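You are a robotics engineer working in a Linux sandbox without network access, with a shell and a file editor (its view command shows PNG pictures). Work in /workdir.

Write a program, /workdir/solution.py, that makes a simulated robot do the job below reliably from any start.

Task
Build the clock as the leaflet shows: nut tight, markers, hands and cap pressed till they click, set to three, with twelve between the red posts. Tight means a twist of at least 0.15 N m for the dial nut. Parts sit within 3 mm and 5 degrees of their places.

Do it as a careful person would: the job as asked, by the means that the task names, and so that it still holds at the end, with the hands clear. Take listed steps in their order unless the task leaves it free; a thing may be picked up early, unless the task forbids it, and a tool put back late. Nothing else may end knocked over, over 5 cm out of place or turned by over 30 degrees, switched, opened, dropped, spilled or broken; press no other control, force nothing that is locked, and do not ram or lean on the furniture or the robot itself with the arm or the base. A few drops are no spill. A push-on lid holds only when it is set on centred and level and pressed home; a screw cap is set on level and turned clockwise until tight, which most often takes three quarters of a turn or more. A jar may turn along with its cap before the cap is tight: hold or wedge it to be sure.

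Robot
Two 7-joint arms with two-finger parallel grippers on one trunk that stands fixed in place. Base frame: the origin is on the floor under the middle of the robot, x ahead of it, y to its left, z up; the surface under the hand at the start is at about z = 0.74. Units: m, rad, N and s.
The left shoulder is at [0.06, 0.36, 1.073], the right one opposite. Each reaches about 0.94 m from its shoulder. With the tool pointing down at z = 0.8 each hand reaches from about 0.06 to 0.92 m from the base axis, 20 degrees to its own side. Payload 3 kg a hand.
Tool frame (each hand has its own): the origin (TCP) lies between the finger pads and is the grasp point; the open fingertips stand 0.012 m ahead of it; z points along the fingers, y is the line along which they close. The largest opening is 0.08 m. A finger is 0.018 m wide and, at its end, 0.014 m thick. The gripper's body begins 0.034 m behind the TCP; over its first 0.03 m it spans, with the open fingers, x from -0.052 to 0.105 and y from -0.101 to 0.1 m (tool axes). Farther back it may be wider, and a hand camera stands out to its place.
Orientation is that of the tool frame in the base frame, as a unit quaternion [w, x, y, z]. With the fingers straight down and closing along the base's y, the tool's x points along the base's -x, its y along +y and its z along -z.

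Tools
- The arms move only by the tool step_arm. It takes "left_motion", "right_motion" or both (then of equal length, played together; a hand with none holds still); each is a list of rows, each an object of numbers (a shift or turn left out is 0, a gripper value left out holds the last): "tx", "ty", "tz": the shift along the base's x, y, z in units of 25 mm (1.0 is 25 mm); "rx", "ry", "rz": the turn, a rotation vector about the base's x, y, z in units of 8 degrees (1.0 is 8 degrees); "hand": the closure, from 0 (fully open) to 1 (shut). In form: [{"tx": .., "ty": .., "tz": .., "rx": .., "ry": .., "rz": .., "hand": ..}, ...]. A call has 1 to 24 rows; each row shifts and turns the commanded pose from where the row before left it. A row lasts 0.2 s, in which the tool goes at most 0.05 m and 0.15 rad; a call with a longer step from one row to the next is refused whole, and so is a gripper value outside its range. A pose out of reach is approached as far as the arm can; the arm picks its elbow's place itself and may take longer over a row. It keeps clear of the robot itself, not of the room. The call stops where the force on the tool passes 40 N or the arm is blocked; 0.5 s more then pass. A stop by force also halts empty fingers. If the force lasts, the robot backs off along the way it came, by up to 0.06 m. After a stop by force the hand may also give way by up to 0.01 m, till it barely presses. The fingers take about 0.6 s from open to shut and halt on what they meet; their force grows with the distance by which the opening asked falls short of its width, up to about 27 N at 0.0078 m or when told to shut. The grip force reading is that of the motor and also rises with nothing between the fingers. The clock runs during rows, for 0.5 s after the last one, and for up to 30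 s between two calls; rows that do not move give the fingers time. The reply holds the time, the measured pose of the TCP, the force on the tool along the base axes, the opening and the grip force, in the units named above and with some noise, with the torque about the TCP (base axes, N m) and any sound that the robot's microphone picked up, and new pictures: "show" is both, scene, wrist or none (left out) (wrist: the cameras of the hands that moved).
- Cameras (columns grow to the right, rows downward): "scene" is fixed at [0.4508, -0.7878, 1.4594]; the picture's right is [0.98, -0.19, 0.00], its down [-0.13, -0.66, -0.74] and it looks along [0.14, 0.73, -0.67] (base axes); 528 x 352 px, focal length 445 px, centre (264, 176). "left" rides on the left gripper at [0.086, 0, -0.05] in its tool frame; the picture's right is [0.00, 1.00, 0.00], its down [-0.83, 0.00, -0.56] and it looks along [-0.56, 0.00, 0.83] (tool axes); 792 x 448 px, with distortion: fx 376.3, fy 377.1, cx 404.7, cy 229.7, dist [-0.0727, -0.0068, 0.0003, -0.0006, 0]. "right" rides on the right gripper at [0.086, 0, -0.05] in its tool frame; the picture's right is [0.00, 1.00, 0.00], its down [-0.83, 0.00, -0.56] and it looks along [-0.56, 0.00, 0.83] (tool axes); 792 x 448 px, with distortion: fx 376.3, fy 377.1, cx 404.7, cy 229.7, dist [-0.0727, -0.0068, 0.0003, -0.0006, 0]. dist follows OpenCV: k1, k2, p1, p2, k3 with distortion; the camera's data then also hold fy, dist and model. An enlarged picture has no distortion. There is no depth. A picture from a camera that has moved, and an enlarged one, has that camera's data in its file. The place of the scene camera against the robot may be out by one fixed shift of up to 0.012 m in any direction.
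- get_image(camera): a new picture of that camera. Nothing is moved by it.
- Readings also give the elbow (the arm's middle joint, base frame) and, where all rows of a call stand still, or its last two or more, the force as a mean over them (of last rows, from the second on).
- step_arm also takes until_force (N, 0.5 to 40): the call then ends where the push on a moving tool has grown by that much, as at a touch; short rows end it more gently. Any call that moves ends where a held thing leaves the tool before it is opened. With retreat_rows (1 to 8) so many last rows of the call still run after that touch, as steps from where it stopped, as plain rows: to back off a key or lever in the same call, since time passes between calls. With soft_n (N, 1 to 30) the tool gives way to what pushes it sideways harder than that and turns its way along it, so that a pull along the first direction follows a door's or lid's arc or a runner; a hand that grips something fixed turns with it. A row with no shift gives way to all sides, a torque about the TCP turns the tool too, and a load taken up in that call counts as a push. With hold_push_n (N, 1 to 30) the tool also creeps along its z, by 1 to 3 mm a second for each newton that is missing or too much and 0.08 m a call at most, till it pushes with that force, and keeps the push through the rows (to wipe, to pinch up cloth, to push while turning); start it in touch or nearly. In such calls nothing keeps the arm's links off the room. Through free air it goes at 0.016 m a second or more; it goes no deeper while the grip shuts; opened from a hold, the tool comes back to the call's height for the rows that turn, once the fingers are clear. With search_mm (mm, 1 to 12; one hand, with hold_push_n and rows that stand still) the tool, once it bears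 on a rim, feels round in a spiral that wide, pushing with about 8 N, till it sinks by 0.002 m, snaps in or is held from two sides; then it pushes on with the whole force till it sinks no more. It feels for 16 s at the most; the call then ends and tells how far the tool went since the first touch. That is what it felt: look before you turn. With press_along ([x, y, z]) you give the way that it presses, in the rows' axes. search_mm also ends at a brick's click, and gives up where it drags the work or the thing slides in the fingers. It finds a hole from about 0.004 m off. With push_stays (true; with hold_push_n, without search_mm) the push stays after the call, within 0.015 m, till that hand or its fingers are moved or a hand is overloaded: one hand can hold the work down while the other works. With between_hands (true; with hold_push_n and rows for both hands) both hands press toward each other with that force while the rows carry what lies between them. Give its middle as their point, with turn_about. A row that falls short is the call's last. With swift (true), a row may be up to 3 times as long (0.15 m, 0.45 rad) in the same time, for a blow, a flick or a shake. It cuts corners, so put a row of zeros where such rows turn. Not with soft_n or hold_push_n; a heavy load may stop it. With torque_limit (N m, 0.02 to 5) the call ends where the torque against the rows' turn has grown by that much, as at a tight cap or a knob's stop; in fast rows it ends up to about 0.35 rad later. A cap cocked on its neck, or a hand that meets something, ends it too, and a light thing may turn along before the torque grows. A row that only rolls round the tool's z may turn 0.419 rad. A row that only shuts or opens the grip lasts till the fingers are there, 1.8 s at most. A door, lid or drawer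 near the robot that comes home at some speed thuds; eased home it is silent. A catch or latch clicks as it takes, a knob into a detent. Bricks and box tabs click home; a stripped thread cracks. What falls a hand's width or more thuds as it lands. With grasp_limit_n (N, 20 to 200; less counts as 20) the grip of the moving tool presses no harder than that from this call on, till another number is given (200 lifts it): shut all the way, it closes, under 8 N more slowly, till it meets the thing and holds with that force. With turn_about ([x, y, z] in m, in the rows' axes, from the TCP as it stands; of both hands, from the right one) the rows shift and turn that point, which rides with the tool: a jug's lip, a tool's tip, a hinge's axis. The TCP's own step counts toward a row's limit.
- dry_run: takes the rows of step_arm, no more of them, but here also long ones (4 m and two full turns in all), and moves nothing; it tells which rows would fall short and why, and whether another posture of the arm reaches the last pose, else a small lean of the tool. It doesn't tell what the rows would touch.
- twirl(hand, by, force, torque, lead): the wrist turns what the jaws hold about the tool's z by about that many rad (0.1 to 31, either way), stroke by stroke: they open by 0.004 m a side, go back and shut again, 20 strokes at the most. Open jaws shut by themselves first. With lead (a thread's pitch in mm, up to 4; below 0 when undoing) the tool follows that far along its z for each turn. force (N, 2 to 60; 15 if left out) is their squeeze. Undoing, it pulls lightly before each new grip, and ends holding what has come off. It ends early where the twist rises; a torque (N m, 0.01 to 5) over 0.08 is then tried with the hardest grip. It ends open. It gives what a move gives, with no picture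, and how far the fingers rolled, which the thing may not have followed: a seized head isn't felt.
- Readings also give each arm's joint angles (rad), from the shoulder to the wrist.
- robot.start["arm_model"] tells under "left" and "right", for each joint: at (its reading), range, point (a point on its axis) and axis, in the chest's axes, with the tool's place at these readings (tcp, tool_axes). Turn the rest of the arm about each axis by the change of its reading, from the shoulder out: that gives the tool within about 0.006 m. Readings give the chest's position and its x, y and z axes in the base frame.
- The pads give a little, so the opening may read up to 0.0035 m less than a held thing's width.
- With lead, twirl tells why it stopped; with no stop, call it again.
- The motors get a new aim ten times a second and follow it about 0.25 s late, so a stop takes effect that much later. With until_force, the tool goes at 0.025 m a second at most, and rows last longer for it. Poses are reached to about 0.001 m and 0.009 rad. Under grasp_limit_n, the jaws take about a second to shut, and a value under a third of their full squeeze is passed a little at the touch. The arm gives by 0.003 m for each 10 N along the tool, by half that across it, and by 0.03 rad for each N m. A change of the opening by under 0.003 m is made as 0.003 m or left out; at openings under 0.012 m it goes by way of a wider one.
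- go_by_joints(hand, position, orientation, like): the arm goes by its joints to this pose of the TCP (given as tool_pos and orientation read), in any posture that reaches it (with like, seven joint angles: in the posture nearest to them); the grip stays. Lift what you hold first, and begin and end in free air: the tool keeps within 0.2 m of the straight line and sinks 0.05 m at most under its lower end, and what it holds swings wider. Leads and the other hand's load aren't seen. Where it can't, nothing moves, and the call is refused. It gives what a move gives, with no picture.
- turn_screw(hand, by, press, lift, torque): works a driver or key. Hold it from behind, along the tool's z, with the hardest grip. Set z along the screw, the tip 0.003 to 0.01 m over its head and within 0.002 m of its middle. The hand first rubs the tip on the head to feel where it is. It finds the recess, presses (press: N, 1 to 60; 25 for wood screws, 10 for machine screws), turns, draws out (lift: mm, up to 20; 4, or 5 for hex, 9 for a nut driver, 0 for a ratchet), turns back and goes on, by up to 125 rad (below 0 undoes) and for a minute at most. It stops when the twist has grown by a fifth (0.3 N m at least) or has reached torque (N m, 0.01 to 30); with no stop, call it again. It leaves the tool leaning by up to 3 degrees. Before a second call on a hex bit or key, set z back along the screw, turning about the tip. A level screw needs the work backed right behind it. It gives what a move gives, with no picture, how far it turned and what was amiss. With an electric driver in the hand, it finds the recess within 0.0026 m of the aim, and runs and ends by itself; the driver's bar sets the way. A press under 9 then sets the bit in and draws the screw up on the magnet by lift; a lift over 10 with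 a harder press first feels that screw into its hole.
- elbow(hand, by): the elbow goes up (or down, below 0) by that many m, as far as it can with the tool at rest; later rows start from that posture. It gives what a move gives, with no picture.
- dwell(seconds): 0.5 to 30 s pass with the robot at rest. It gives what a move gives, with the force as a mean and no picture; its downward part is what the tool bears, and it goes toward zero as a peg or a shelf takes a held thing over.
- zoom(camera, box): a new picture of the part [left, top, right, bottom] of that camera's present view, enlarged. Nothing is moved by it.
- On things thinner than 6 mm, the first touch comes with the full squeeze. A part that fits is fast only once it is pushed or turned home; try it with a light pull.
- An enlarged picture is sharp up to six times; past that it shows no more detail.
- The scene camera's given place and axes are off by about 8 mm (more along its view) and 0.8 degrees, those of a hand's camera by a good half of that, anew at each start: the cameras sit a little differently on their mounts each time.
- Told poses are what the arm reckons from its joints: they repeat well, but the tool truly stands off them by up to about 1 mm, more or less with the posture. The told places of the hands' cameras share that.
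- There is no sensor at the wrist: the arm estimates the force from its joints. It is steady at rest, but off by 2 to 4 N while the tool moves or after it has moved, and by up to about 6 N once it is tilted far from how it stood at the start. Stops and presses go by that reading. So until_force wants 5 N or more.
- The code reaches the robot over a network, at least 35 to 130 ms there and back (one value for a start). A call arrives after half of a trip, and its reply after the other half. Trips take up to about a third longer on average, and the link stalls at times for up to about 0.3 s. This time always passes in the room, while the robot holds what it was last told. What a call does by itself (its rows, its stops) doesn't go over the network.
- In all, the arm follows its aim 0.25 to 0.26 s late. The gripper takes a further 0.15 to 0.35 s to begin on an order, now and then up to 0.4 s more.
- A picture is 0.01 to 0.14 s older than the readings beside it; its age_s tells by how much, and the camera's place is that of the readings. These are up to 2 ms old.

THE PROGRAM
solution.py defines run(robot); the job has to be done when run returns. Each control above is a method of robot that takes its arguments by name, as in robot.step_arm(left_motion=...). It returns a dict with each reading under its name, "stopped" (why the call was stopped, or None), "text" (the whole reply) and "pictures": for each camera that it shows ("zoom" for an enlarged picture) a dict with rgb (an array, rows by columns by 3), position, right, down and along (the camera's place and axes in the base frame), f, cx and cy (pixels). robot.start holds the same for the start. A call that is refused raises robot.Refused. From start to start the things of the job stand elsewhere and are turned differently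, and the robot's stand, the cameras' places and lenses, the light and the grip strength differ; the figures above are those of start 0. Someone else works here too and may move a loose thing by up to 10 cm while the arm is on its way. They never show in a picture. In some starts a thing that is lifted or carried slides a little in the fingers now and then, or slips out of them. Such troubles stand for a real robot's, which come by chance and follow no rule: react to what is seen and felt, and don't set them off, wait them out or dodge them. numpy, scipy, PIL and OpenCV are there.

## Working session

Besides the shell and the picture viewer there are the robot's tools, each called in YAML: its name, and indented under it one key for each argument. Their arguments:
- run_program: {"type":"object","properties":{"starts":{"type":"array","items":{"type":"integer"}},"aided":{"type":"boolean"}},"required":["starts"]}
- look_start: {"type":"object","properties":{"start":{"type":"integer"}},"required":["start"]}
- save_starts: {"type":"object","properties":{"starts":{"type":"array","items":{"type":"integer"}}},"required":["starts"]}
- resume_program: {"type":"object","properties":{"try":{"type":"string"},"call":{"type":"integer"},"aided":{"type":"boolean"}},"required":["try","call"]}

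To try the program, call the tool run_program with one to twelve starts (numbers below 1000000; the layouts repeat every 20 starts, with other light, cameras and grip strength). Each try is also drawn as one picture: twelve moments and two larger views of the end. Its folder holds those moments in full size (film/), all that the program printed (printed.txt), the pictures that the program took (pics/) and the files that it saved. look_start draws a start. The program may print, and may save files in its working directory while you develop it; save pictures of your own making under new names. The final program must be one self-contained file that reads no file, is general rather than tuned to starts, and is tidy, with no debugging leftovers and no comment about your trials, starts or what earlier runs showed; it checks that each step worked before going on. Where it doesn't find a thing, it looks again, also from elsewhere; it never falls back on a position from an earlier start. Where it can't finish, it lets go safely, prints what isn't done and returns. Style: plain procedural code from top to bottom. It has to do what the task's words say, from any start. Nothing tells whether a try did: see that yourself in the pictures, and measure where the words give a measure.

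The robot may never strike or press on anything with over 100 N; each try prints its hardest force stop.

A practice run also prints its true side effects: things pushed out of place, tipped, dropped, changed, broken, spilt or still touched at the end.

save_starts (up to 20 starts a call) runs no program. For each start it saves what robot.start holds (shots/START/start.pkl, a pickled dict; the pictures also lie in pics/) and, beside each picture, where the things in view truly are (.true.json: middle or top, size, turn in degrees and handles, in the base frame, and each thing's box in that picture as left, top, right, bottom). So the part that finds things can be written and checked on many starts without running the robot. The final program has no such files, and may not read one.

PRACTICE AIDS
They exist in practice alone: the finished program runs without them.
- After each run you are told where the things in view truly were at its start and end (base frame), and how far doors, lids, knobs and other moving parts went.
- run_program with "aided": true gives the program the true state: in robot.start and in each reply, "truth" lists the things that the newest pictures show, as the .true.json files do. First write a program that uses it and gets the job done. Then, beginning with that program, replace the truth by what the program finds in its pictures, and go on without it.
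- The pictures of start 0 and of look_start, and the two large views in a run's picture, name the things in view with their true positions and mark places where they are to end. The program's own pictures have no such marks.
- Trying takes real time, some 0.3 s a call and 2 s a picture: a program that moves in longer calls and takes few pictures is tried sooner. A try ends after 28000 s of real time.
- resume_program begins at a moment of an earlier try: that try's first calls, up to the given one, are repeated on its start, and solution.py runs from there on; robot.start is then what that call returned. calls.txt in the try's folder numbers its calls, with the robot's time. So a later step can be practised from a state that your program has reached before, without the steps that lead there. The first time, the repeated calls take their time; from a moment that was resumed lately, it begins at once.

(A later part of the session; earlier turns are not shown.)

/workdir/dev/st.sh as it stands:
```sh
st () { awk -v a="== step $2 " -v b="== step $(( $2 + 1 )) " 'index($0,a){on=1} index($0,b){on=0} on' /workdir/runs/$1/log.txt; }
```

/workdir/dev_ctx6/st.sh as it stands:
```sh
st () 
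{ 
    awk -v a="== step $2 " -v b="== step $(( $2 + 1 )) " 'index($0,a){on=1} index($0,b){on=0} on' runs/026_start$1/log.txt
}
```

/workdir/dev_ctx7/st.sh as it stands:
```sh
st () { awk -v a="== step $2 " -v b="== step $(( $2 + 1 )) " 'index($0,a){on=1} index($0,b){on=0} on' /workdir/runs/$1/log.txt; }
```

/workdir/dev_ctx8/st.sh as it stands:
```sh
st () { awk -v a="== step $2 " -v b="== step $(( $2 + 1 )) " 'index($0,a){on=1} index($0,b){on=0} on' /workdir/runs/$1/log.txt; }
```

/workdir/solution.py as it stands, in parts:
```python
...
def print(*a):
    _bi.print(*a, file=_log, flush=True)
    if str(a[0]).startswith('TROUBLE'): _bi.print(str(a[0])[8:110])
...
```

```bash
cd /workdir && . dev/st.sh; st 051_start106 2 | grep -v "step_arm [0-9]*  [lr] \[.*\] w[0-9.]* *$\|go_by_joints" | sed 's/F\[[^]]*\]//g' | cut -c1-170 | head -70
```

```text
== step 2 movement call 58 real 47 elbow y 0.39
   cradle [ 516.9  -104.13  739.75] -100.3 0.97
   movement [ 363.51 -291.76  748.15] [ 0.17 -0.2  -7.41] 0.91
  #74 t98 step_arm 1{'hand': 0.675}  r [ 357.8 -310.5  889.1]  w26.4 
  #79 t104 step_arm 16 {'until_force': 6.0} r [ 363.3 -292.   782.9]  w26.4 
  #80 t105 step_arm 1{'hand': 1.0}  r [ 363.3 -292.   782.9]  w6.6 
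   held movement [-2.43 -2.9  -9.15] [-0.39  0.8   9.73] 0.67
TROUBLE movement: the movement slipped out of the fingers
   cradle [ 516.79 -104.05  739.9 ] -100.7 0.97
  #96 t132 step_arm 13  l [ 500.   350.3 1200.3]  w80.0 EY0.40 [ 0.35 -0.4  -0.28  2.14 -0.1   1.39  0.11] 
   movement [ 599.4  -418.61  754.74] [-21.62  24.46   1.22] 0.24
   movement [ 592.59 -414.54  753.01] [-16.88  25.68  -8.47] 0.19
   movement [ 690.52 -712.77  752.26] [-14.06  25.74  12.14] 0.29
   movement [ 235.28 -254.63  749.8 ] [   4.42  -12.45 -142.05] 0.29
  #173 t213 step_arm 7  l [ 499.8  350.8 1200.7]  w80.0 EY0.40 [ 0.36 -0.4  -0.28  2.13 -0.11  1.4   0.12] 
   movement [256.74  81.84 748.  ] [-11.15  31.07  13.01] 0.3
   movement [251.41 275.94 743.82] [-3.39 28.07 56.43] 0.26
   movement [258.73 121.51 746.63] [-15.13  14.99   7.61] 0.29
TROUBLE movement: the movement was not found
   cradle [ 516.48 -104.16  739.92] -100.7 0.97
  #220 t273 step_arm 13  l [ 499.5  350.4 1199.9]  w80.0 EY0.41 [ 0.45 -0.41 -0.35  2.13 -0.14  1.4   0.14] 
  #221 t274 step_arm 1  l [ 499.8  350.1 1199.7]  w80.0 EY0.41 [ 0.45 -0.41 -0.35  2.13 -0.14  1.4   0.14] 
   movement [ 582.83 -403.7   754.  ] [-18.29  26.79  -7.61] 0.25
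   movement [ 677.5  -732.84  741.77] [  2.88 -34.06 -81.84] 0.21
  #248 t307 step_arm 13  r [ 580.5 -587.3  937. ]  w0.0 stopped in row 5 (right hand): the held thing left the tool; the commanded pose is now the measured one
TROUBLE movement: a move was stopped: stopped in row 5 (right hand): the held thing left the tool; the commanded pose is now the measured one
   cradle [ 516.77 -104.21  739.93] -100.7 0.99
  #258 t323 step_arm 13  l [ 499.7  351.2 1199.6]  w80.0 EY0.40 [ 0.35 -0.4  -0.28  2.14 -0.1   1.39  0.12] 
   movement [ 582.12 -582.78  739.52] [ 0.19 -0.45 25.18] 0.89
  #272 t337 step_arm 1{'hand': 0.675}  r [ 575.7 -593.5  889.3]  w26.0 
  #277 t344 step_arm 15 {'until_force': 6.0} r [ 581.8 -583.1  774.4]  w26.0 
  #278 t346 step_arm 1{'hand': 1.0}  r [ 581.8 -583.2  774.4]  w6.8 
   held movement [-1.06 -0.58  2.28] [0.26 0.53 0.13] 0.71
   cradle again [ 0.11 -0.77  0.  ] 0.96
   held movement [-0.07  0.05 -0.74] [-0.81  1.52 -0.17] 0.7
  #292 t365 step_arm 14 {'until_force': 6.0} r [ 517.4 -103.9  808.5]  w6.8 stopped in row 13 (right hand): the force on the tool changed by as much as was asked; the com
   movement down [ 0.56 -0.    0.72]
  #293 t366 step_arm 1{'hand': 0.79}  r [ 517.4 -103.9  808.5]  w16.6 
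   movement [ 517.63 -104.21  773.71] [   0.14   -0.07 -100.69] 0.9
```

```bash
cd /workdir && . dev/st.sh; st 051_start110 3 | grep -v "go_by_joints" | grep -B2 -A0 "TROUBLE\|^   [a-zS]" | grep -v "^--" | sed 's/F\[[^]]*\]//g' | cut -c1-150 | head -70
```

```text
  #108 t141 step_arm 10  r [ 360.6 -439.8 1049.8]  w16.5 
  #109 t143 step_arm 9  l [540.6 207.  880.1]  w36.5 
   part rubber washer [540.4  207.04 760.8 ] 0.85 True
  #112 t146 step_arm 3  l [540.1 206.9 794.5]  w36.5 
   part rubber washer [540.31 207.16 760.75] 0.84 True
  #116 t149 step_arm 5 {'until_force': 6.0} l [540.6 207.  767.4]  w36.5 
  #117 t150 step_arm 1{'hand': 0.7124999999999999}  l [540.6 207.1 767.4]  w23.7 
   grip [-0.43  0.    7.34] 0 False
  #118 t151 step_arm 3  l [540.3 206.9 771.6]  w20.4 stopped in row 2 (left hand): the held thing left the tool; the commanded pose is now the measure
TROUBLE rubber washer: the rubber washer slipped out of the fingers
  #123 t157 step_arm 1  l [ 490.7 -113.2  961.2]  w31.4 
  #125 t159 step_arm 1  l [ 490.4 -113.5  960.7]  w31.4 
   cradle [ 511.97 -118.85  740.31] -178.5 0.94
  #128 t161 step_arm 3  l [ 511.9 -118.9  880.8]  w31.4 
  #129 t162 step_arm 1  l [ 511.9 -118.8  853.1]  w31.4 
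   shaft [ 0.54  0.22 -0.09] 0.88 0.71
   sits [0.02 0.18 2.46] 0.23 0.03
  #133 t165 step_arm 1  l [ 512.  -118.8  880.2]  w31.4 
  #135 t168 step_arm 1  l [ 513.  -118.9  854.4]  w31.4 
   shaft [-0.12  0.08 -0.06] 0.86 0.66
   sits [0.05 0.03 1.61] 0.21 -0.0
  #139 t171 step_arm 1  l [ 512.6 -118.5  879.2]  w36.4 
  #140 t173 step_arm 9  l [541.1 207.7 880.6]  w36.4 
   part rubber washer [540.2  207.44 760.75] 0.84 True
  #143 t175 step_arm 3  l [540.1 207.  795.6]  w36.4 
   part rubber washer [540.39 207.56 760.89] 0.85 True
  #148 t180 step_arm 1{'hand': 0.7124999999999999}  l [541.4 207.8 768.1]  w19.7 stopped in row 1 (left hand): the held thing left the tool; the comma
  #149 t181 step_arm 1{'hand': 0.7124999999999999}  l [541.4 207.8 768.1]  w23.8 
   grip [0.57 0.   7.64] 0 False
  #152 t185 step_arm 9  l [ 511.9 -119.2  880.3]  w23.2 heard: thud
  #153 t186 step_arm 1  l [ 512.7 -119.   859.9]  w23.2 
   held -0.62 [0.2  0.09 7.64] 0.0 0.15
   SLID? [-0.03  0.41 -1.4 ] 0 0.32
   SLID? [ 0.03 -0.51 -3.25] 26 0.21
TROUBLE rubber washer: the rubber washer is not to be made out in the fingers
  #157 t189 step_arm 1  l [ 512.7 -119.   880.9]  w23.2 
  #158 t190 step_arm 3  l [ 490.8 -113.2  961.2]  w23.2 
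   cradle [ 511.89 -118.67  740.46] -178.5 0.92
  #164 t198 step_arm 6  l [540.9 207.4 779.4]  w23.2 
  #165 t201 step_arm 12 {'until_force': 6.0} l [541.5 206.9 762.8]  w23.2 
   set down 0 [-0.1  -0.29 -4.93]
  #170 t207 step_arm 1{'hand': 0.5499999999999999}  l [540.8 207.2 880.6]  w36.3 
  #171 t207 step_arm 1  l [541.1 207.1 879.8]  w36.3 
   part rubber washer [534.35 205.69 760.07] 0.11 False
  #185 t219 step_arm 3  l [525.9  49.9 879.8]  w36.3 
  #187 t222 step_arm 1  l [526.   50.5 877.8]  w36.3 
   stray rubber washer [524.    46.   753.01] [522.87  49.71 759.06] 41 -123 0.85 True
  #190 t226 step_arm 1{'hand': 0.5499999999999999}  l [526.1  50.5 877.9]  w36.3 
   plan left -78 0 0.0 0.0
  #195 t238 step_arm 13 {'until_force': 6.0} l [521.8  52.1 764.3]  w36.3 
  #196 t239 step_arm 1{'hand': 0.7124999999999999}  l [521.9  52.1 764.3]  w24.1 
   grip [-1.61  0.93  3.73] -78 False
  #202 t248 step_arm 6  l [538.7 207.  775.1]  w24.1 
  #203 t250 step_arm 12 {'until_force': 6.0} l [538.4 207.3 761.4]  w20.6 stopped in row 11 (left hand): the held thing left the tool; the commanded p
TROUBLE rubber washer: the rubber washer slipped out of the fingers
  #206 t254 step_arm 3  l [538.2 207.7 879.4]  w31.5 
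  #207 t256 step_arm 9  l [ 490.6 -113.7  961.5]  w31.5 
   cradle [ 512.02 -118.59  740.32] -178.5 0.97
  #210 t258 step_arm 3  l [ 512.6 -118.6  880.4]  w31.5 
  #211 t259 step_arm 1  l [ 511.7 -119.1  853.9]  w31.5 
   shaft [ 0.47 -0.14 -0.02] 0.86 0.7
   sits [ 0.   -0.36  1.8 ] 0.18 0.04
  #214 t261 step_arm 1  l [ 511.8 -118.9  879.8]  w31.5 
  #216 t264 step_arm 1  l [ 512.3 -119.5  853.7]  w31.5 
   shaft [-0.65  0.98 -0.08] 0.83 0.63
   sits [ 0.06  0.09 -1.9 ] 0.18 0.09
  #231 t278 step_arm 3  l [543.9 212.1 879.7]  w31.5 
  #233 t282 step_arm 1  l [543.4 212.2 878.4]  w31.5 
   stray rubber washer [542.   207.5  753.01] [540.65 207.32 758.17] 3 -51 0.87 True
  #236 t285 step_arm 1{'hand': 0.5499999999999999}  l [543.4 212.2 878.3]  w35.6 
```

```bash
cd /workdir && sed -n '/#80 /,/#97 /p' runs/051_start106/log.txt | cut -c1-200; grep -n "#24[0-8] " runs/051_start106/log.txt | cut -c1-200;  sed -n '/#116 /,/#122 /p;/#146 /,/#153 /p;/#196 /,/#205 /p' runs/051_start110/log.txt | cut -c1-250; . dev/st.sh; st 051_start110 3 | tail -42 | grep "TROUBLE\|^   \|left the\|heard" | cut -c1-200
```

```text
  #80 t105 step_arm 1{'hand': 1.0}  r [ 363.3 -292.   782.9] F[-1. -0. -0.] w6.6 
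  #81 t107 step_arm 4  r [ 363.2 -292.2  813. ] F[ 0. -1. -2.] w6.2 
  #82 t108 step_arm 2  r [ 363.1 -291.6  879.8] F[ 0.  1. -1.] w6.2 
   held movement [-2.43 -2.9  -9.15] [-0.39  0.8   9.73] 0.67
  #85 t111 step_arm 7  r [ 518.3 -106.4  880.8] F[-1.  0. -1.] w6.2 
  #86 t114 go_by_joints 0 [ 0.55  0.24 -0.04  2.31 -0.02  0.59  1.53] r [ 518.5 -106.5  879.6] F[ 0. -0. -2.] w3.6 
TROUBLE movement: the movement slipped out of the fingers
  #88 t118 step_arm 11  r [ 359.8 -440.2 1050.4] F[ 0.  1. -0.] w3.6 
  #89 t121 go_by_joints 0 [-0.25 -0.75 -0.01  2.8  -0.01  1.09 -0.25] r [ 360.2 -440.  1049.4] F[ 0.  0. -1.] w3.6 
  #90 t125 step_arm 13  l [ 497.2 -108.9  956.9] F[1. 0. 0.] w80.0 
  #91 t125 step_arm 1  l [ 497.4 -109.   960. ] F[ 1.  0. -1.] w80.0 
  #92 t127 go_by_joints 0 [0.7  0.5  0.08 1.63 0.15 1.21 0.71] l [ 497.9 -108.2  959.9] F[ 2.  1. -1.] w80.0 
  #93 t127 step_arm 1  l [ 497.9 -108.4  955.7] F[1. 1. 1.] w80.0 
   cradle [ 516.79 -104.05  739.9 ] -100.7 0.97
  #96 t132 step_arm 13  l [ 500.   350.3 1200.3] F[ 0. -1. -1.] w80.0 EY0.40 [ 0.35 -0.4  -0.28  2.14 -0.1   1.39  0.11] 
  #97 t133 step_arm 6  r [ 510.  -300.  1079.4] F[-0. -0. -0.] w3.6 
134:  #240 t296 step_arm 8  r [ 662.3 -709.3  889.6] F[ 0.  1. -1.] w1.6 
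135:  #241 t298 go_by_joints 0 [-0.53  0.7  -0.01  1.5   0.03  1.03  0.23] r [ 662.  -710.   889.3] F[0. 1. 0.] w1.6 
136:  #244 t300 step_arm 2  r [ 673.6 -733.5  889.2] F[-0.  1. -0.] w1.6 
137:  #245 t303 go_by_joints 0 [-0.5   0.74 -0.04  1.45 -0.07  0.98 -1.27] r [ 674.1 -733.4  889.3] F[ 1.  1. -1.] w1.6 
139:  #248 t307 step_arm 13  r [ 580.5 -587.3  937. ] F[-1. -0. -0.] w0.0 stopped in row 5 (right hand): the held thing left the tool; the commanded pose is now the measured one
  #116 t149 step_arm 5 {'until_force': 6.0} l [540.6 207.  767.4] F[-0. -0.  1.] w36.5 
  #117 t150 step_arm 1{'hand': 0.7124999999999999}  l [540.6 207.1 767.4] F[-0. -0.  1.] w23.7 
   grip [-0.43  0.    7.34] 0 False
  #118 t151 step_arm 3  l [540.3 206.9 771.6] F[1. 0. 0.] w20.4 stopped in row 2 (left hand): the held thing left the tool; the commanded pose is now the measured one
TROUBLE rubber washer: the rubber washer slipped out of the fingers
  #120 t153 step_arm 1{'hand': 0.6075}  l [540.3 206.9 771.7] F[1. 1. 0.] w31.4 
  #121 t154 step_arm 3  l [540.3 207.3 880.1] F[1. 1. 0.] w31.4 
  #122 t156 step_arm 9  l [ 491.  -113.5  961.3] F[1. 1. 2.] w31.4 
  #146 t177 step_arm 1  l [541.  206.9 778.4] F[ 0. -0.  1.] w36.4 
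  #147 t179 step_arm 5 {'until_force': 6.0} l [541.4 207.8 768. ] F[1. 0. 1.] w36.4 
  #148 t180 step_arm 1{'hand': 0.7124999999999999}  l [541.4 207.8 768.1] F[1. 0. 1.] w19.7 stopped in row 1 (left hand): the held thing left the tool; the commanded pose is now the measured one
  #149 t181 step_arm 1{'hand': 0.7124999999999999}  l [541.4 207.8 768.1] F[1. 0. 1.] w23.8 
   grip [0.57 0.   7.64] 0 False
  #150 t182 step_arm 3  l [540.9 207.8 777.5] F[ 1. -0.  1.] w23.9 
  #151 t183 step_arm 3  l [541.3 207.5 879.2] F[0. 1. 0.] w23.9 
  #152 t185 step_arm 9  l [ 511.9 -119.2  880.3] F[0. 0. 0.] w23.2 heard: thud
  #153 t186 step_arm 1  l [ 512.7 -119.   859.9] F[-1. -0.  2.] w23.2 
  #196 t239 step_arm 1{'hand': 0.7124999999999999}  l [521.9  52.1 764.3] F[0. 2. 1.] w24.1 
   grip [-1.61  0.93  3.73] -78 False
  #197 t240 step_arm 3  l [522.   52.3 774. ] F[0. 1. 1.] w24.1 
  #198 t242 step_arm 3  l [522.6  52.3 881.2] F[2. 0. 1.] w24.1 
  #199 t243 step_arm 4  l [538.4 207.3 879.5] F[1. 0. 1.] w24.1 
  #200 t245 go_by_joints 0 [ 0.31  0.19  0.    2.4  -0.    0.56  0.31] l [538.3 207.4 880.2] F[-0.  1.  1.] w24.1 
  #201 t246 step_arm 1  l [538.3 207.4 880.3] F[0. 1. 1.] w24.1 
  #202 t248 step_arm 6  l [538.7 207.  775.1] F[-0. -1.  1.] w24.1 
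  #203 t250 step_arm 12 {'until_force': 6.0} l [538.4 207.3 761.4] F[1. 0. 4.] w20.6 stopped in row 11 (left hand): the held thing left the tool; the commanded pose is now the measured one
TROUBLE rubber washer: the rubber washer slipped out of the fingers
  #205 t252 step_arm 1{'hand': 0.60625}  l [538.2 207.4 761.4] F[1. 0. 1.] w31.5 
   cradle [ 511.91 -118.69  740.37] -178.5 0.97
   shaft [ 0.47  0.08 -0.09] 0.86 0.7
   sits [-0.01 -0.07  1.52] 0.27 0.04
   shaft [-0.38  0.55 -0.14] 0.83 0.63
   sits [ 0.    0.04 -1.85] 0.21 0.08
   part rubber washer [539.78 207.07 760.88] 0.87 True
   part rubber washer [540.18 207.22 760.8 ] 0.85 True
   grip [0.83 0.   7.6 ] 0 False
   held -0.18 [0.72 0.14 7.6 ] 0.0 0.93
   held -0.15 [0.75 0.14 7.6 ] 0.0 0.92
   shaft [ 0.51 -0.56  0.01] 0.9 0.73
   down [ 0.26 -0.24 -0.57]
   shaft [ 0.16  0.46 -0.03] 0.85 0.71
   sits [-0.12 -0.31 -0.4 ] 0.86 0.65
```

```bash
cd /workdir && ls -d runs/0[2-5]*_start* | wc -l; grep -h "TROUBLE" runs/02[6-9]*/log.txt runs/0[3-5]*/log.txt | sed 's/marker [0-9]/marker/; s/stopped in row.*//' | sort | uniq -c | sort -rn | head -30; echo; for f in runs/0{26,27,28,29,3?,4?,5?}_*/log.txt; do awk -v f=$f '/^== step 3 /{p=1} /^== step 4 /{p=0} p&&/hand.: 0.712/{n++; w=w" "$(NF)} p&&/slipped/{s++} END{if(n) print f, n, s+0}' $f; done | awk '{n++; if($2>1||$3>0) print} END{print n " runs with a rubber grip"}'; grep -h "heard" runs/0[3-5]*/log.txt | sed 's/.*heard: //; s/ stop.*//; s/ hardest.*//' | sort | uniq -c
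```

```text
80
     28 TROUBLE rubber washer: the rubber washer was not found
     21 TROUBLE small marker: the small marker could not be gripped
     18 TROUBLE last look at the clock: the minute hand does not point to 12
     11 TROUBLE minute hand: the minute hand was not found
      9 TROUBLE movement: the movement could not be gripped
      8 TROUBLE rubber washer: the rubber washer slipped out of the fingers
      8 TROUBLE cap: the shaft is not where it was
      6 TROUBLE rubber washer: the rubber washer does not lie flat in its place
      6 TROUBLE redo hour: the hour hand does not click home at 3
      6 TROUBLE minute hand: the minute hand does not point as it should
      6 TROUBLE last look at the clock: the hour hand does not point to 3
      6 TROUBLE hour hand: the hour hand was not found
      6 TROUBLE cap: the cap was not found
      5 TROUBLE movement: the right hand fell short of its goal
      4 TROUBLE small marker: 34 is not a number from 1 to 30
      3 TROUBLE panel: the hands do not close on the panel
      3 TROUBLE last look at the clock: a small marker is not in its place, a small marker is not in its place
      3 TROUBLE large marker: the large marker could not be gripped
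      2 TROUBLE small marker: the small marker is not in its place
      2 TROUBLE rubber washer: the rubber washer does not go on
      2 TROUBLE panel: the panel is not between the hands
      2 TROUBLE last look at the clock: a small marker is not in its place, a large marker is not in its place
      2 TROUBLE hour hand: the hour hand is not to be made out in the fingers
      2 TROUBLE dial nut: a move was stopped: 
      2 TROUBLE cap: a move was stopped: 
      1 TROUBLE small marker: the small marker does not go on
      1 TROUBLE rubber washer: the rubber washer is not to be made out in the fingers
      1 TROUBLE rubber washer: the left hand fell short of its goal
      1 TROUBLE rubber washer: a turn was stopped: stopped (left hand): the force on the tool passed its limit at 40 N (the readings are from after the stop); the commanded pose is now the measured one
      1 TROUBLE panel: the left hand fell short of its goal

runs/026_start21/log.txt 2 1
runs/026_start24/log.txt 2 0
runs/026_start27/log.txt 2 1
runs/029_start37/log.txt 2 0
runs/029_start47/log.txt 2 0
runs/040_start58/log.txt 3 1
runs/040_start64/log.txt 3 0
runs/040_start67/log.txt 2 1
runs/042_start67/log.txt 2 1
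runs/047_start86/log.txt 2 0
runs/047_start89/log.txt 2 0
runs/047_start91/log.txt 2 0
runs/051_start109/log.txt 2 0
runs/051_start110/log.txt 6 3
49 runs with a rubber grip
      7 pop
      2 pop 
    297 snap
     58 snap 
      3 snap, snap
      2 thud
```

```bash
cd /workdir && for f in runs/0{26,29,40,47,51}_*/log.txt; do awk -v f=$(dirname $f|cut -d/ -f2) '/^== step 3 /{p=1} /^== step 4 /{p=0} p&&/hand.: 0.712/{k=7; s=s" |"} p&&k>0&&/ w[0-9]/{match($0,/ w[0-9.]+/); s=s substr($0,RSTART,RLENGTH) (/left the tool/?"L":"") (/thud/?"T":""); k--} END{if(s) print f, s}' $f; done | cut -c1-200 | sed 's/ w/ /g'
```

```text
026_start21  | 23.9 22.9L 28.9 28.9 28.9 28.9 28.9 | 24.3 24.3 24.3 24.3 24.3 24.3 24.3
026_start22  | 24.4 24.4 24.4 24.4 24.4 24.4 24.4
026_start24  | 20.1L | 23.8 23.8 23.8 23.8 23.8 23.8 23.8
026_start25  | 24.3 24.3 24.3 24.3 24.3 24.3 24.3
026_start27  | 23.5 21.0L 26.9 26.9 26.9 26.9 26.9 | 24.3 24.3 24.3 24.3 24.3 24.3 24.3
026_start28  | 24.4 24.4 24.4 24.4 24.4 24.4 24.4
026_start30  | 24.1 24.1 24.1 24.1 24.1 24.1 24.1
026_start31  | 23.8 23.8 23.8 23.8 23.8 23.8 23.8
026_start32  | 24.2 24.2 24.2 24.2 24.2 24.2 24.2
026_start33  | 24.3 24.3 24.3 24.3 24.3 24.3 24.3
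029_start35  | 24.0 24.2 23.6 23.6 23.6 23.6 23.6
029_start36  | 24.1 24.1 24.1 24.1 24.1 24.1 24.1
029_start37  | 21.6L | 21.1 21.1 21.1 21.1 21.1 21.1 21.1
029_start38  | 24.0 24.0 24.0 24.0 24.0 24.0 24.0
029_start41  | 24.4 24.4 24.4 24.4 24.4 24.4 24.4
029_start47  | 24.4 24.4 24.4 24.4 24.4 24.4 24.4 | 24.4 24.4 24.4 24.4 24.4 24.4 24.4
040_start55  | 23.8 23.8 23.8 23.8 23.8 23.8 23.8
040_start56  | 24.6 24.6 24.6 24.6 24.6 24.6 24.6
040_start57  | 24.4 24.4 24.4 24.4 24.4 24.4 24.4
040_start58  | 20.1L | 23.9 23.9 22.6L 30.7 30.7 30.7 30.7 | 23.2 23.2 23.2 23.2 23.2 23.2 23.2
040_start61  | 24.6 24.6 24.6 24.6 24.6 24.6 24.6
040_start64  | 23.9L | 22.3L | 20.8 20.8 20.8 20.8 20.8 20.8 20.8
040_start65  | 24.1 24.1 24.1 24.1 24.1 24.1 24.1
040_start67  | 24.1 21.0L 29.2 29.2 29.2 29.2 29.2 | 24.6 24.6 24.6 24.6 24.6 24.6 24.6
040_start70  | 23.8 23.8 23.8 23.8 23.8 23.8 23.8
040_start73  | 24.1 24.1 24.1 24.1 24.1 24.1 24.1
047_start80  | 24.1 24.1 24.1 24.1 24.1 24.1 24.1
047_start82  | 23.9 23.9 23.9 23.9 23.9 23.9 23.9
047_start83  | 24.5 24.5 24.5 24.5 24.5 24.5 24.5
047_start86  | 23.2L | 24.0 24.0 24.0 24.0 24.0 24.0 24.0
047_start88  | 24.0 24.0 24.0 24.0 24.0 24.0 24.0
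047_start89  | 20.0L | 23.8 23.8 23.8 23.8 23.8 23.8 23.8
047_start91  | 20.8L | 20.8 20.8 20.8 20.8 20.8 20.8 20.8
047_start92  | 23.8 23.8 23.8 23.8 23.8 23.8 23.8
047_start94  | 24.1 24.1 24.1 24.1 24.1 24.1 24.1
047_start99  | 24.3 24.3 24.3 24.3 24.3 24.3 24.3
051_start101  | 24.2 24.2 24.2 24.2 24.2 24.2 24.2
051_start103  | 24.4 24.4 24.4 24.4 24.4 24.4 24.4
051_start106  | 24.4 24.4 24.4 24.4 24.4 24.4 24.4
051_start108  | 24.6 24.6 25.4 24.3 24.3 24.3 24.3
051_start109  | 22.2L | 24.1 23.7 23.7 23.7 23.7 23.7 23.7
051_start110  | 23.7 20.4L 31.4 31.4 31.4 31.4 31.4 | 19.7L | 23.8 23.9 23.9 23.2T 23.2 23.2 23.2 | 24.1 24.1 24.1 24.1 24.1 24.1 24.1 | 30.0 23.2L 31.2 31.2 31.2 31.2 31.
051_start114  | 24.3 24.3 24.3 24.3 24.3 24.3 24.3
051_start116  | 24.0 24.0 24.0 24.0 24.0 24.0 24.0
051_start117  | 24.8 24.8 24.8 24.8 24.8 24.8 24.8
051_start119  | 24.6 24.6 24.6 24.6 24.6 24.6 24.6
```

```bash
cd /workdir && cat > tmp/exp.py <<'E'
import numpy as np, cv2
np.set_printoptions(suppress=True, precision=3, linewidth=200)
ims=[]
def show(r,tag,robot=None,h='left'):
    print(tag, 'z%.1f w%.1f f%.1f'%(r[h+'_tool_pos'][2]*1000, r[h+'_grip_width']*1000, r[h+'_grasp_force']), (r['stopped'] or '')[:70])
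    if robot:
        p=robot.zoom(camera='left',box=[320,70,490,166])['pictures']['zoom']['rgb'][...,::-1].copy()
        p=cv2.resize(p,(396,224)); cv2.putText(p,tag,(5,20),0,.7,(0,255,0),2); ims.append(p)
def run(robot):
    st=lambda rows,**k: robot.step_arm(left_motion=rows,**k)
    show(robot.dwell(seconds=.5),'open',robot)
    for tag,hand,kw in (('23',0.7125,{}),('20',0.75,{}),('shut',1.0,{}),('23b',0.7125,{}),('shut20',1.0,dict(grasp_limit_n=20))):
        show(st([{'hand':hand}],**kw),tag)
        show(robot.dwell(seconds=1.5),tag,robot)
        show(st([{'tz':0.15}]*3),tag+' up')
        show(robot.dwell(seconds=1.5),tag+' up',robot)
        show(st([{'tz':-0.15}]*3),tag+' down')
        show(st([{'hand':0.55}]),'open')
    while len(ims)%4: ims.append(ims[0]*0)
    cv2.imwrite('exp.png',np.vstack([np.hstack(ims[i:i+4]) for i in range(0,len(ims),4)]))
E
cp tmp/exp.py solution.py
```

```text
(no output)
```

resume_program:
  try: "051_start110"
  call: 116

```text
start 110: the program ran to its end; ended at 194 s after 42 calls; force stops 0; side effects: none; picture: runs/052_start110/film.png
truly, at the start (base frame, m): clock cradle middle [0.512, -0.119, 0.772], turned 91.0 degrees; clock movement middle [0.336, -0.294, 0.779], turned -50.0 degrees; rubber washer middle [0.54, 0.207, 0.758], turned -97.0 degrees; poured panel middle [0.532, -0.365, 0.792], turned -92.0 degrees; brass washer middle [0.534, 0.153, 0.757], turned -97.0 degrees; dial nut middle [0.544, 0.098, 0.753], turned 121.0 degrees; large marker middle [0.387, 0.225, 0.761], turned -97.0 degrees; small marker middle [0.43, 0.22, 0.761], turned -97.0 degrees; small marker middle [0.425, 0.174, 0.761], turned -97.0 degrees; large marker middle [0.381, 0.179, 0.761], turned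 -97.0 degrees; small marker middle [0.42, 0.129, 0.761], turned -97.0 degrees; small marker middle [0.414, 0.083, 0.761], turned -97.0 degrees; large marker middle [0.376, 0.134, 0.761], turned -97.0 degrees; small marker middle [0.474, 0.215, 0.761], turned -97.0 degrees; small marker middle [0.469, 0.169, 0.761], turned -97.0 degrees; large marker middle [0.37, 0.088, 0.761], turned -97.0 degrees
truly, at the end (base frame, m): clock cradle middle [0.512, -0.119, 0.772], turned 91.0 degrees; clock movement middle [0.503, -0.119, 0.804], turned 91.0 degrees; rubber washer middle [0.541, 0.207, 0.758], turned -99.0 degrees; poured panel middle [0.532, -0.365, 0.792], turned -92.0 degrees; brass washer middle [0.534, 0.153, 0.757], turned -97.0 degrees; dial nut middle [0.544, 0.098, 0.753], turned 121.0 degrees; large marker middle [0.387, 0.225, 0.761], turned -97.0 degrees; small marker middle [0.43, 0.22, 0.761], turned -97.0 degrees; small marker middle [0.425, 0.174, 0.761], turned -97.0 degrees; large marker middle [0.381, 0.179, 0.761], turned -97.0 degrees; small marker middle [0.42, 0.129, 0.761], turned -97.0 degrees; small marker middle [0.414, 0.083, 0.761], turned -97.0 degrees; large marker middle [0.376, 0.134, 0.761], turned -97.0 degrees; small marker middle [0.474, 0.215, 0.761], turned -97.0 degrees; small marker middle [0.469, 0.169, 0.761], turned -97.0 degrees; large marker middle [0.37, 0.088, 0.761], turned -97.0 degrees
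open z767.4 w36.5 f0.1 
23 z767.4 w24.4 f3.9 
23 z767.4 w24.4 f4.3 
23 up z778.7 w24.4 f4.5 
23 up z778.8 w24.4 f4.5 
23 down z767.5 w24.4 f4.0 
open z767.5 w36.3 f0.1 
20 z767.5 w22.4 f10.8 
20 z767.5 w22.4 f10.1 
20 up z778.6 w22.4 f10.9 
20 up z778.4 w22.4 f10.9 
20 down z767.6 w22.4 f10.9 
open z767.6 w36.4 f0.1 
shut z767.6 w19.2 f32.9 
shut z767.6 w19.2 f33.0 
shut up z778.9 w19.2 f32.6 
shut up z778.8 w19.2 f32.5 
shut down z767.4 w19.2 f32.5 
open z767.3 w36.3 f0.1 
23b z767.4 w24.4 f3.7 
23b z767.4 w24.4 f4.2 
23b up z779.2 w24.4 f4.0 
23b up z779.0 w24.4 f3.7 
23b down z767.6 w24.4 f3.2 
open z767.3 w36.4 f0.0 
shut20 z767.3 w21.3 f17.5 
shut20 z767.4 w20.9 f19.2 
shut20 up z778.7 w20.9 f19.0 
shut20 up z778.5 w20.9 f19.3 
shut20 down z767.3 w20.9 f18.8 
open z767.3 w35.8 f0.0
```

View /workdir/runs/052_start110/exp.png

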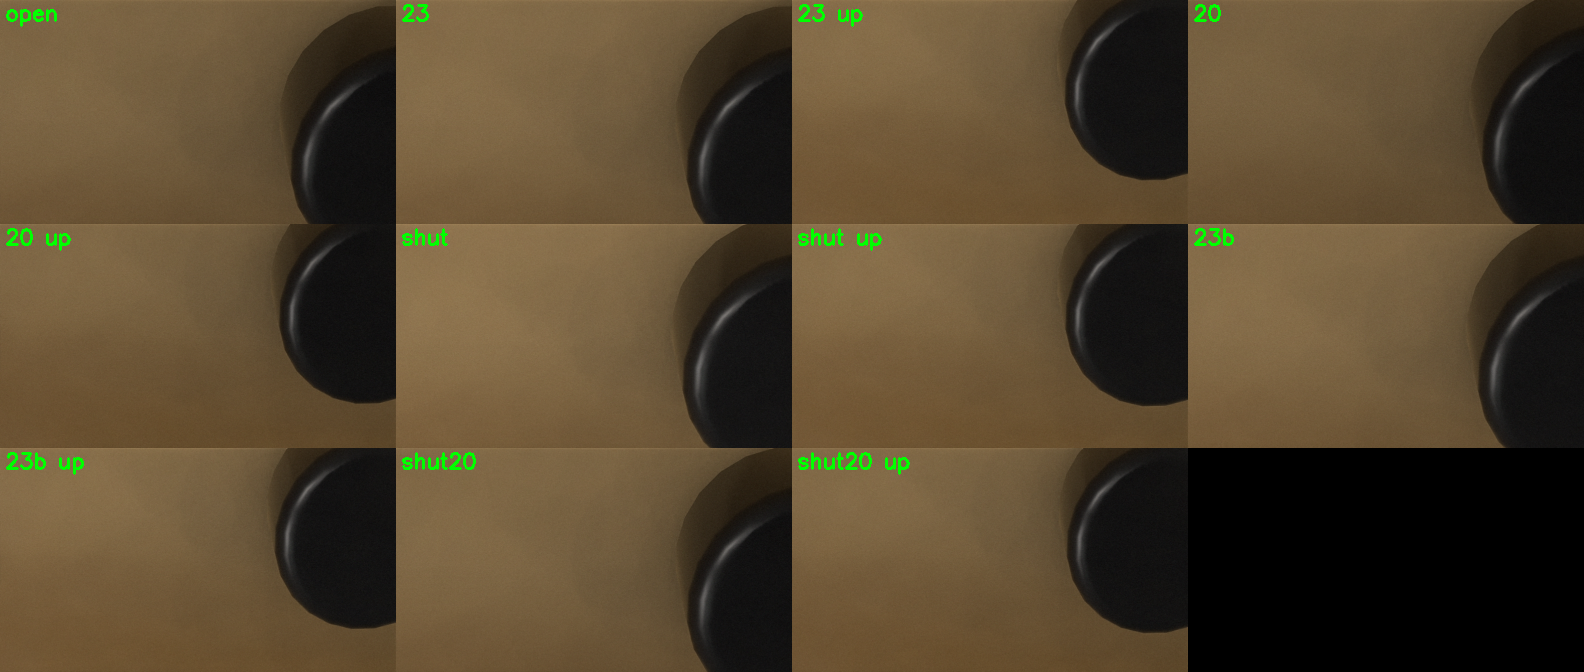

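```bash
cd /workdir && sed -i 's/box=\[320,70,490,166\]/box=[285,312,525,448]/' tmp/exp.py && cp tmp/exp.py solution.py
```

```text
(no output)
```

resume_program:
  try: "051_start110"
  call: 116

```text
start 110: the program ran to its end; ended at 194 s after 42 calls; force stops 0; side effects: none; picture: runs/053_start110/film.png
truly, at the start (base frame, m): clock cradle middle [0.512, -0.119, 0.772], turned 91.0 degrees; clock movement middle [0.336, -0.294, 0.779], turned -50.0 degrees; rubber washer middle [0.54, 0.207, 0.758], turned -97.0 degrees; poured panel middle [0.532, -0.365, 0.792], turned -92.0 degrees; brass washer middle [0.534, 0.153, 0.757], turned -97.0 degrees; dial nut middle [0.544, 0.098, 0.753], turned 121.0 degrees; large marker middle [0.387, 0.225, 0.761], turned -97.0 degrees; small marker middle [0.43, 0.22, 0.761], turned -97.0 degrees; small marker middle [0.425, 0.174, 0.761], turned -97.0 degrees; large marker middle [0.381, 0.179, 0.761], turned -97.0 degrees; small marker middle [0.42, 0.129, 0.761], turned -97.0 degrees; small marker middle [0.414, 0.083, 0.761], turned -97.0 degrees; large marker middle [0.376, 0.134, 0.761], turned -97.0 degrees; small marker middle [0.474, 0.215, 0.761], turned -97.0 degrees; small marker middle [0.469, 0.169, 0.761], turned -97.0 degrees; large marker middle [0.37, 0.088, 0.761], turned -97.0 degrees
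truly, at the end (base frame, m): clock cradle middle [0.512, -0.119, 0.772], turned 91.0 degrees; clock movement middle [0.503, -0.119, 0.804], turned 91.0 degrees; rubber washer middle [0.541, 0.207, 0.758], turned -98.0 degrees; poured panel middle [0.532, -0.365, 0.792], turned -92.0 degrees; brass washer middle [0.534, 0.153, 0.757], turned -97.0 degrees; dial nut middle [0.544, 0.098, 0.753], turned 121.0 degrees; large marker middle [0.387, 0.225, 0.761], turned -97.0 degrees; small marker middle [0.43, 0.22, 0.761], turned -97.0 degrees; small marker middle [0.425, 0.174, 0.761], turned -97.0 degrees; large marker middle [0.381, 0.179, 0.761], turned -97.0 degrees; small marker middle [0.42, 0.129, 0.761], turned -97.0 degrees; small marker middle [0.414, 0.083, 0.761], turned -97.0 degrees; large marker middle [0.376, 0.134, 0.761], turned -97.0 degrees; small marker middle [0.474, 0.215, 0.761], turned -97.0 degrees; small marker middle [0.469, 0.169, 0.761], turned -97.0 degrees; large marker middle [0.37, 0.088, 0.761], turned -97.0 degrees
open z767.4 w36.5 f0.1 
23 z767.4 w24.4 f3.9 
23 z767.4 w24.4 f4.3 
23 up z778.3 w24.4 f4.5 
23 up z778.2 w24.4 f4.5 
23 down z767.4 w24.4 f4.0 
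open z767.3 w36.3 f0.1 
20 z767.3 w22.8 f9.3 
20 z767.3 w22.8 f8.5 
20 up z778.7 w22.8 f9.3 
20 up z778.7 w22.8 f9.3 
20 down z767.5 w22.8 f9.4 
open z767.5 w35.8 f0.0 
shut z767.6 w19.3 f32.8 
shut z767.6 w19.3 f32.9 
shut up z778.5 w19.3 f33.2 
shut up z778.3 w19.3 f33.1 
shut down z767.4 w19.3 f33.3 
open z767.3 w36.3 f0.0 
23b z767.3 w24.4 f3.2 
23b z767.3 w24.4 f3.3 
23b up z778.5 w24.4 f3.7 
23b up z778.9 w24.4 f3.5 
23b down z767.6 w24.4 f3.9 
open z767.5 w36.4 f0.0 
shut20 z767.6 w21.1 f17.9 
shut20 z767.6 w21.1 f18.0 
shut20 up z778.9 w21.1 f17.4 
shut20 up z778.8 w21.1 f17.9 
shut20 down z768.0 w21.1 f17.7 
open z767.7 w36.1 f0.2
```

View /workdir/runs/053_start110/exp.png

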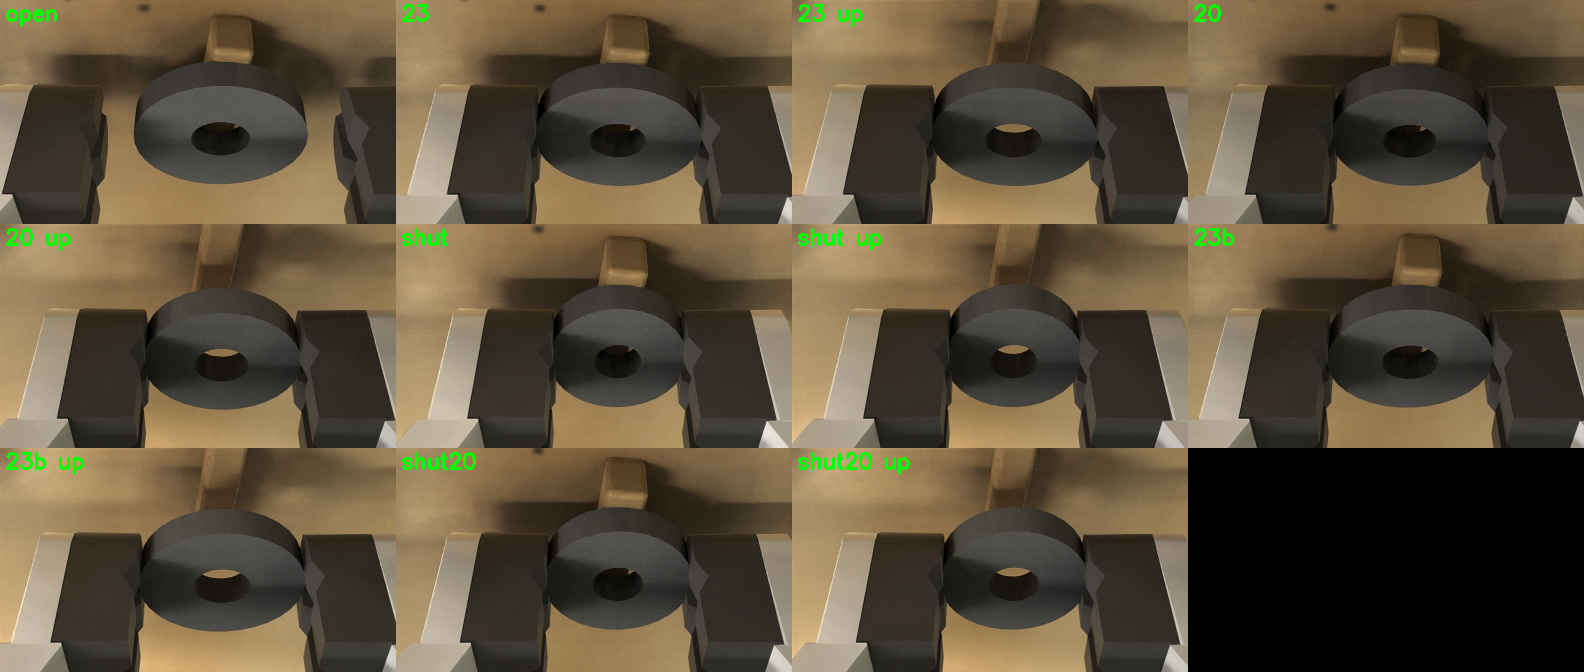

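```bash
cd /workdir && . dev/st.sh; for r in 029_start37 040_start64 047_start91 047_start92; do echo == $r; st $r 3 | grep -A30 "   grip" | grep "until_force\|hold_push\|^   \|TROUBLE" | cut -c1-140 | head -14; done
```

```text
== 029_start37
   grip [ 0.17 -0.01  7.24] 0 False
   held -0.89 [-0.36 -0.01  7.24] 0.0 0.54
   SLID? [-0.04 -0.11 -0.59] 0 0.48
   SLID? [ 0.01 -0.05 -0.6 ] 0 0.48
   held -0.85 [-0.34  0.04  7.24] 0.0 0.52
   SLID? [-0.04  0.65 -0.57] 0 0.64
   shaft [ 0.44 -1.32 -0.02] 0.86 0.7
  #166 t189 step_arm 24 {'until_force': 6.0} l [627.5   8.6 810.5] F[-2.  2.  2.] w25.5 
  #167 t192 step_arm 9 {'until_force': 6.0} l [627.9   8.4 802.4] F[-2.  0.  1.] w25.5 stopped in row 9 (left hand): the force on the tool c
   down [ 0.19 -0.23  1.01]
   shaft [ 2.7  -0.47  0.05] 0.8 0.68
   sits [-0.05 -0.38 -1.97] 0.0 0.35 0.63 1.0
   shaft [-2.39 -0.42 -0.06] 0.87 0.68
   sits [-0.02  0.3   0.35] 0.0 0.79 0.65 1.0
== 040_start64
   grip [0.23 0.   7.15] 0 False
   held -0.54 [-0.1  -0.01  7.15] 0.0 0.49
   SLID? [-0.2   0.45 -0.25] 0 0.48
   SLID? [-0.02  0.39 -0.35] 0 0.52
   held -0.5 [-0.08 -0.02  7.15] 0.0 0.51
   SLID? [-0.01 -0.39 -0.38] 0 0.57
   SLID? [-0.05 -0.39 -0.38] 1 0.55
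   shaft [-0.62  0.19 -0.06] 0.88 0.74
  #192 t228 step_arm 24 {'until_force': 6.0} l [677.4  -2.4 811.5] F[0. 1. 0.] w25.4 
  #193 t230 step_arm 9 {'until_force': 6.0} l [677.6  -2.  802.1] F[2. 1. 2.] w25.4 stopped in row 9 (left hand): the force on the tool chan
   down [ 0.09 -0.01  0.33]
   shaft [ 0.68 -0.64 -0.06] 0.83 0.75
   sits [-0.27  0.32 -0.71] 0.0 0.91 0.7 1.0
== 047_start91
   grip [0.26 0.01 7.26] 0 False
   held -0.95 [-0.31  0.08  7.25] 0.0 0.51
   SLID? [ 0.02 -0.35 -0.69] 0 0.46
   SLID? [-0.02 -0.37 -0.66] 0 0.43
   held -0.99 [-0.33  0.08  7.25] 0.0 0.5
   SLID? [ 0.02  0.35 -0.67] 0 0.53
   SLID? [-0.03  0.39 -0.7 ] 1 0.51
   shaft [-0.24  0.43 -0.03] 0.88 0.76
  #130 t174 step_arm 24 {'until_force': 6.0} l [ 618.6 -106.5  812.2] F[-1. -0.  0.] w25.3 
  #131 t176 step_arm 9 {'until_force': 6.0} l [ 619.1 -107.3  800.9] F[-1.  0.  4.] w25.3 
   down [ 0.1  -0.68 -1.01]
   shaft [ 0.07  0.68 -0.01] 0.83 0.75
   sits [-0.12 -0.02 -0.22] 0.88 0.64
== 047_start92
   grip [0.28 0.   7.83] 0 False
   held -1.23 [-0.46 -0.09  7.82] 0.0 0.69
   held -1.04 [-0.34 -0.17  7.82] 0.0 0.68
   shaft [-0.54  0.05  0.08] 0.85 0.7
  #155 t206 step_arm 24 {'until_force': 6.0} l [ 591.6 -117.1  812.9] F[2. 0. 1.] w25.4 
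  #156 t208 step_arm 9 {'until_force': 6.0} l [ 591.4 -117.3  801.9] F[0. 1. 5.] w25.4 
   down [ 0.59 -0.16 -1.16]
   shaft [-1.29  0.09 -0.07] 0.87 0.72
   sits [ 0.21  0.01 -0.2 ] 0.9 0.66
```

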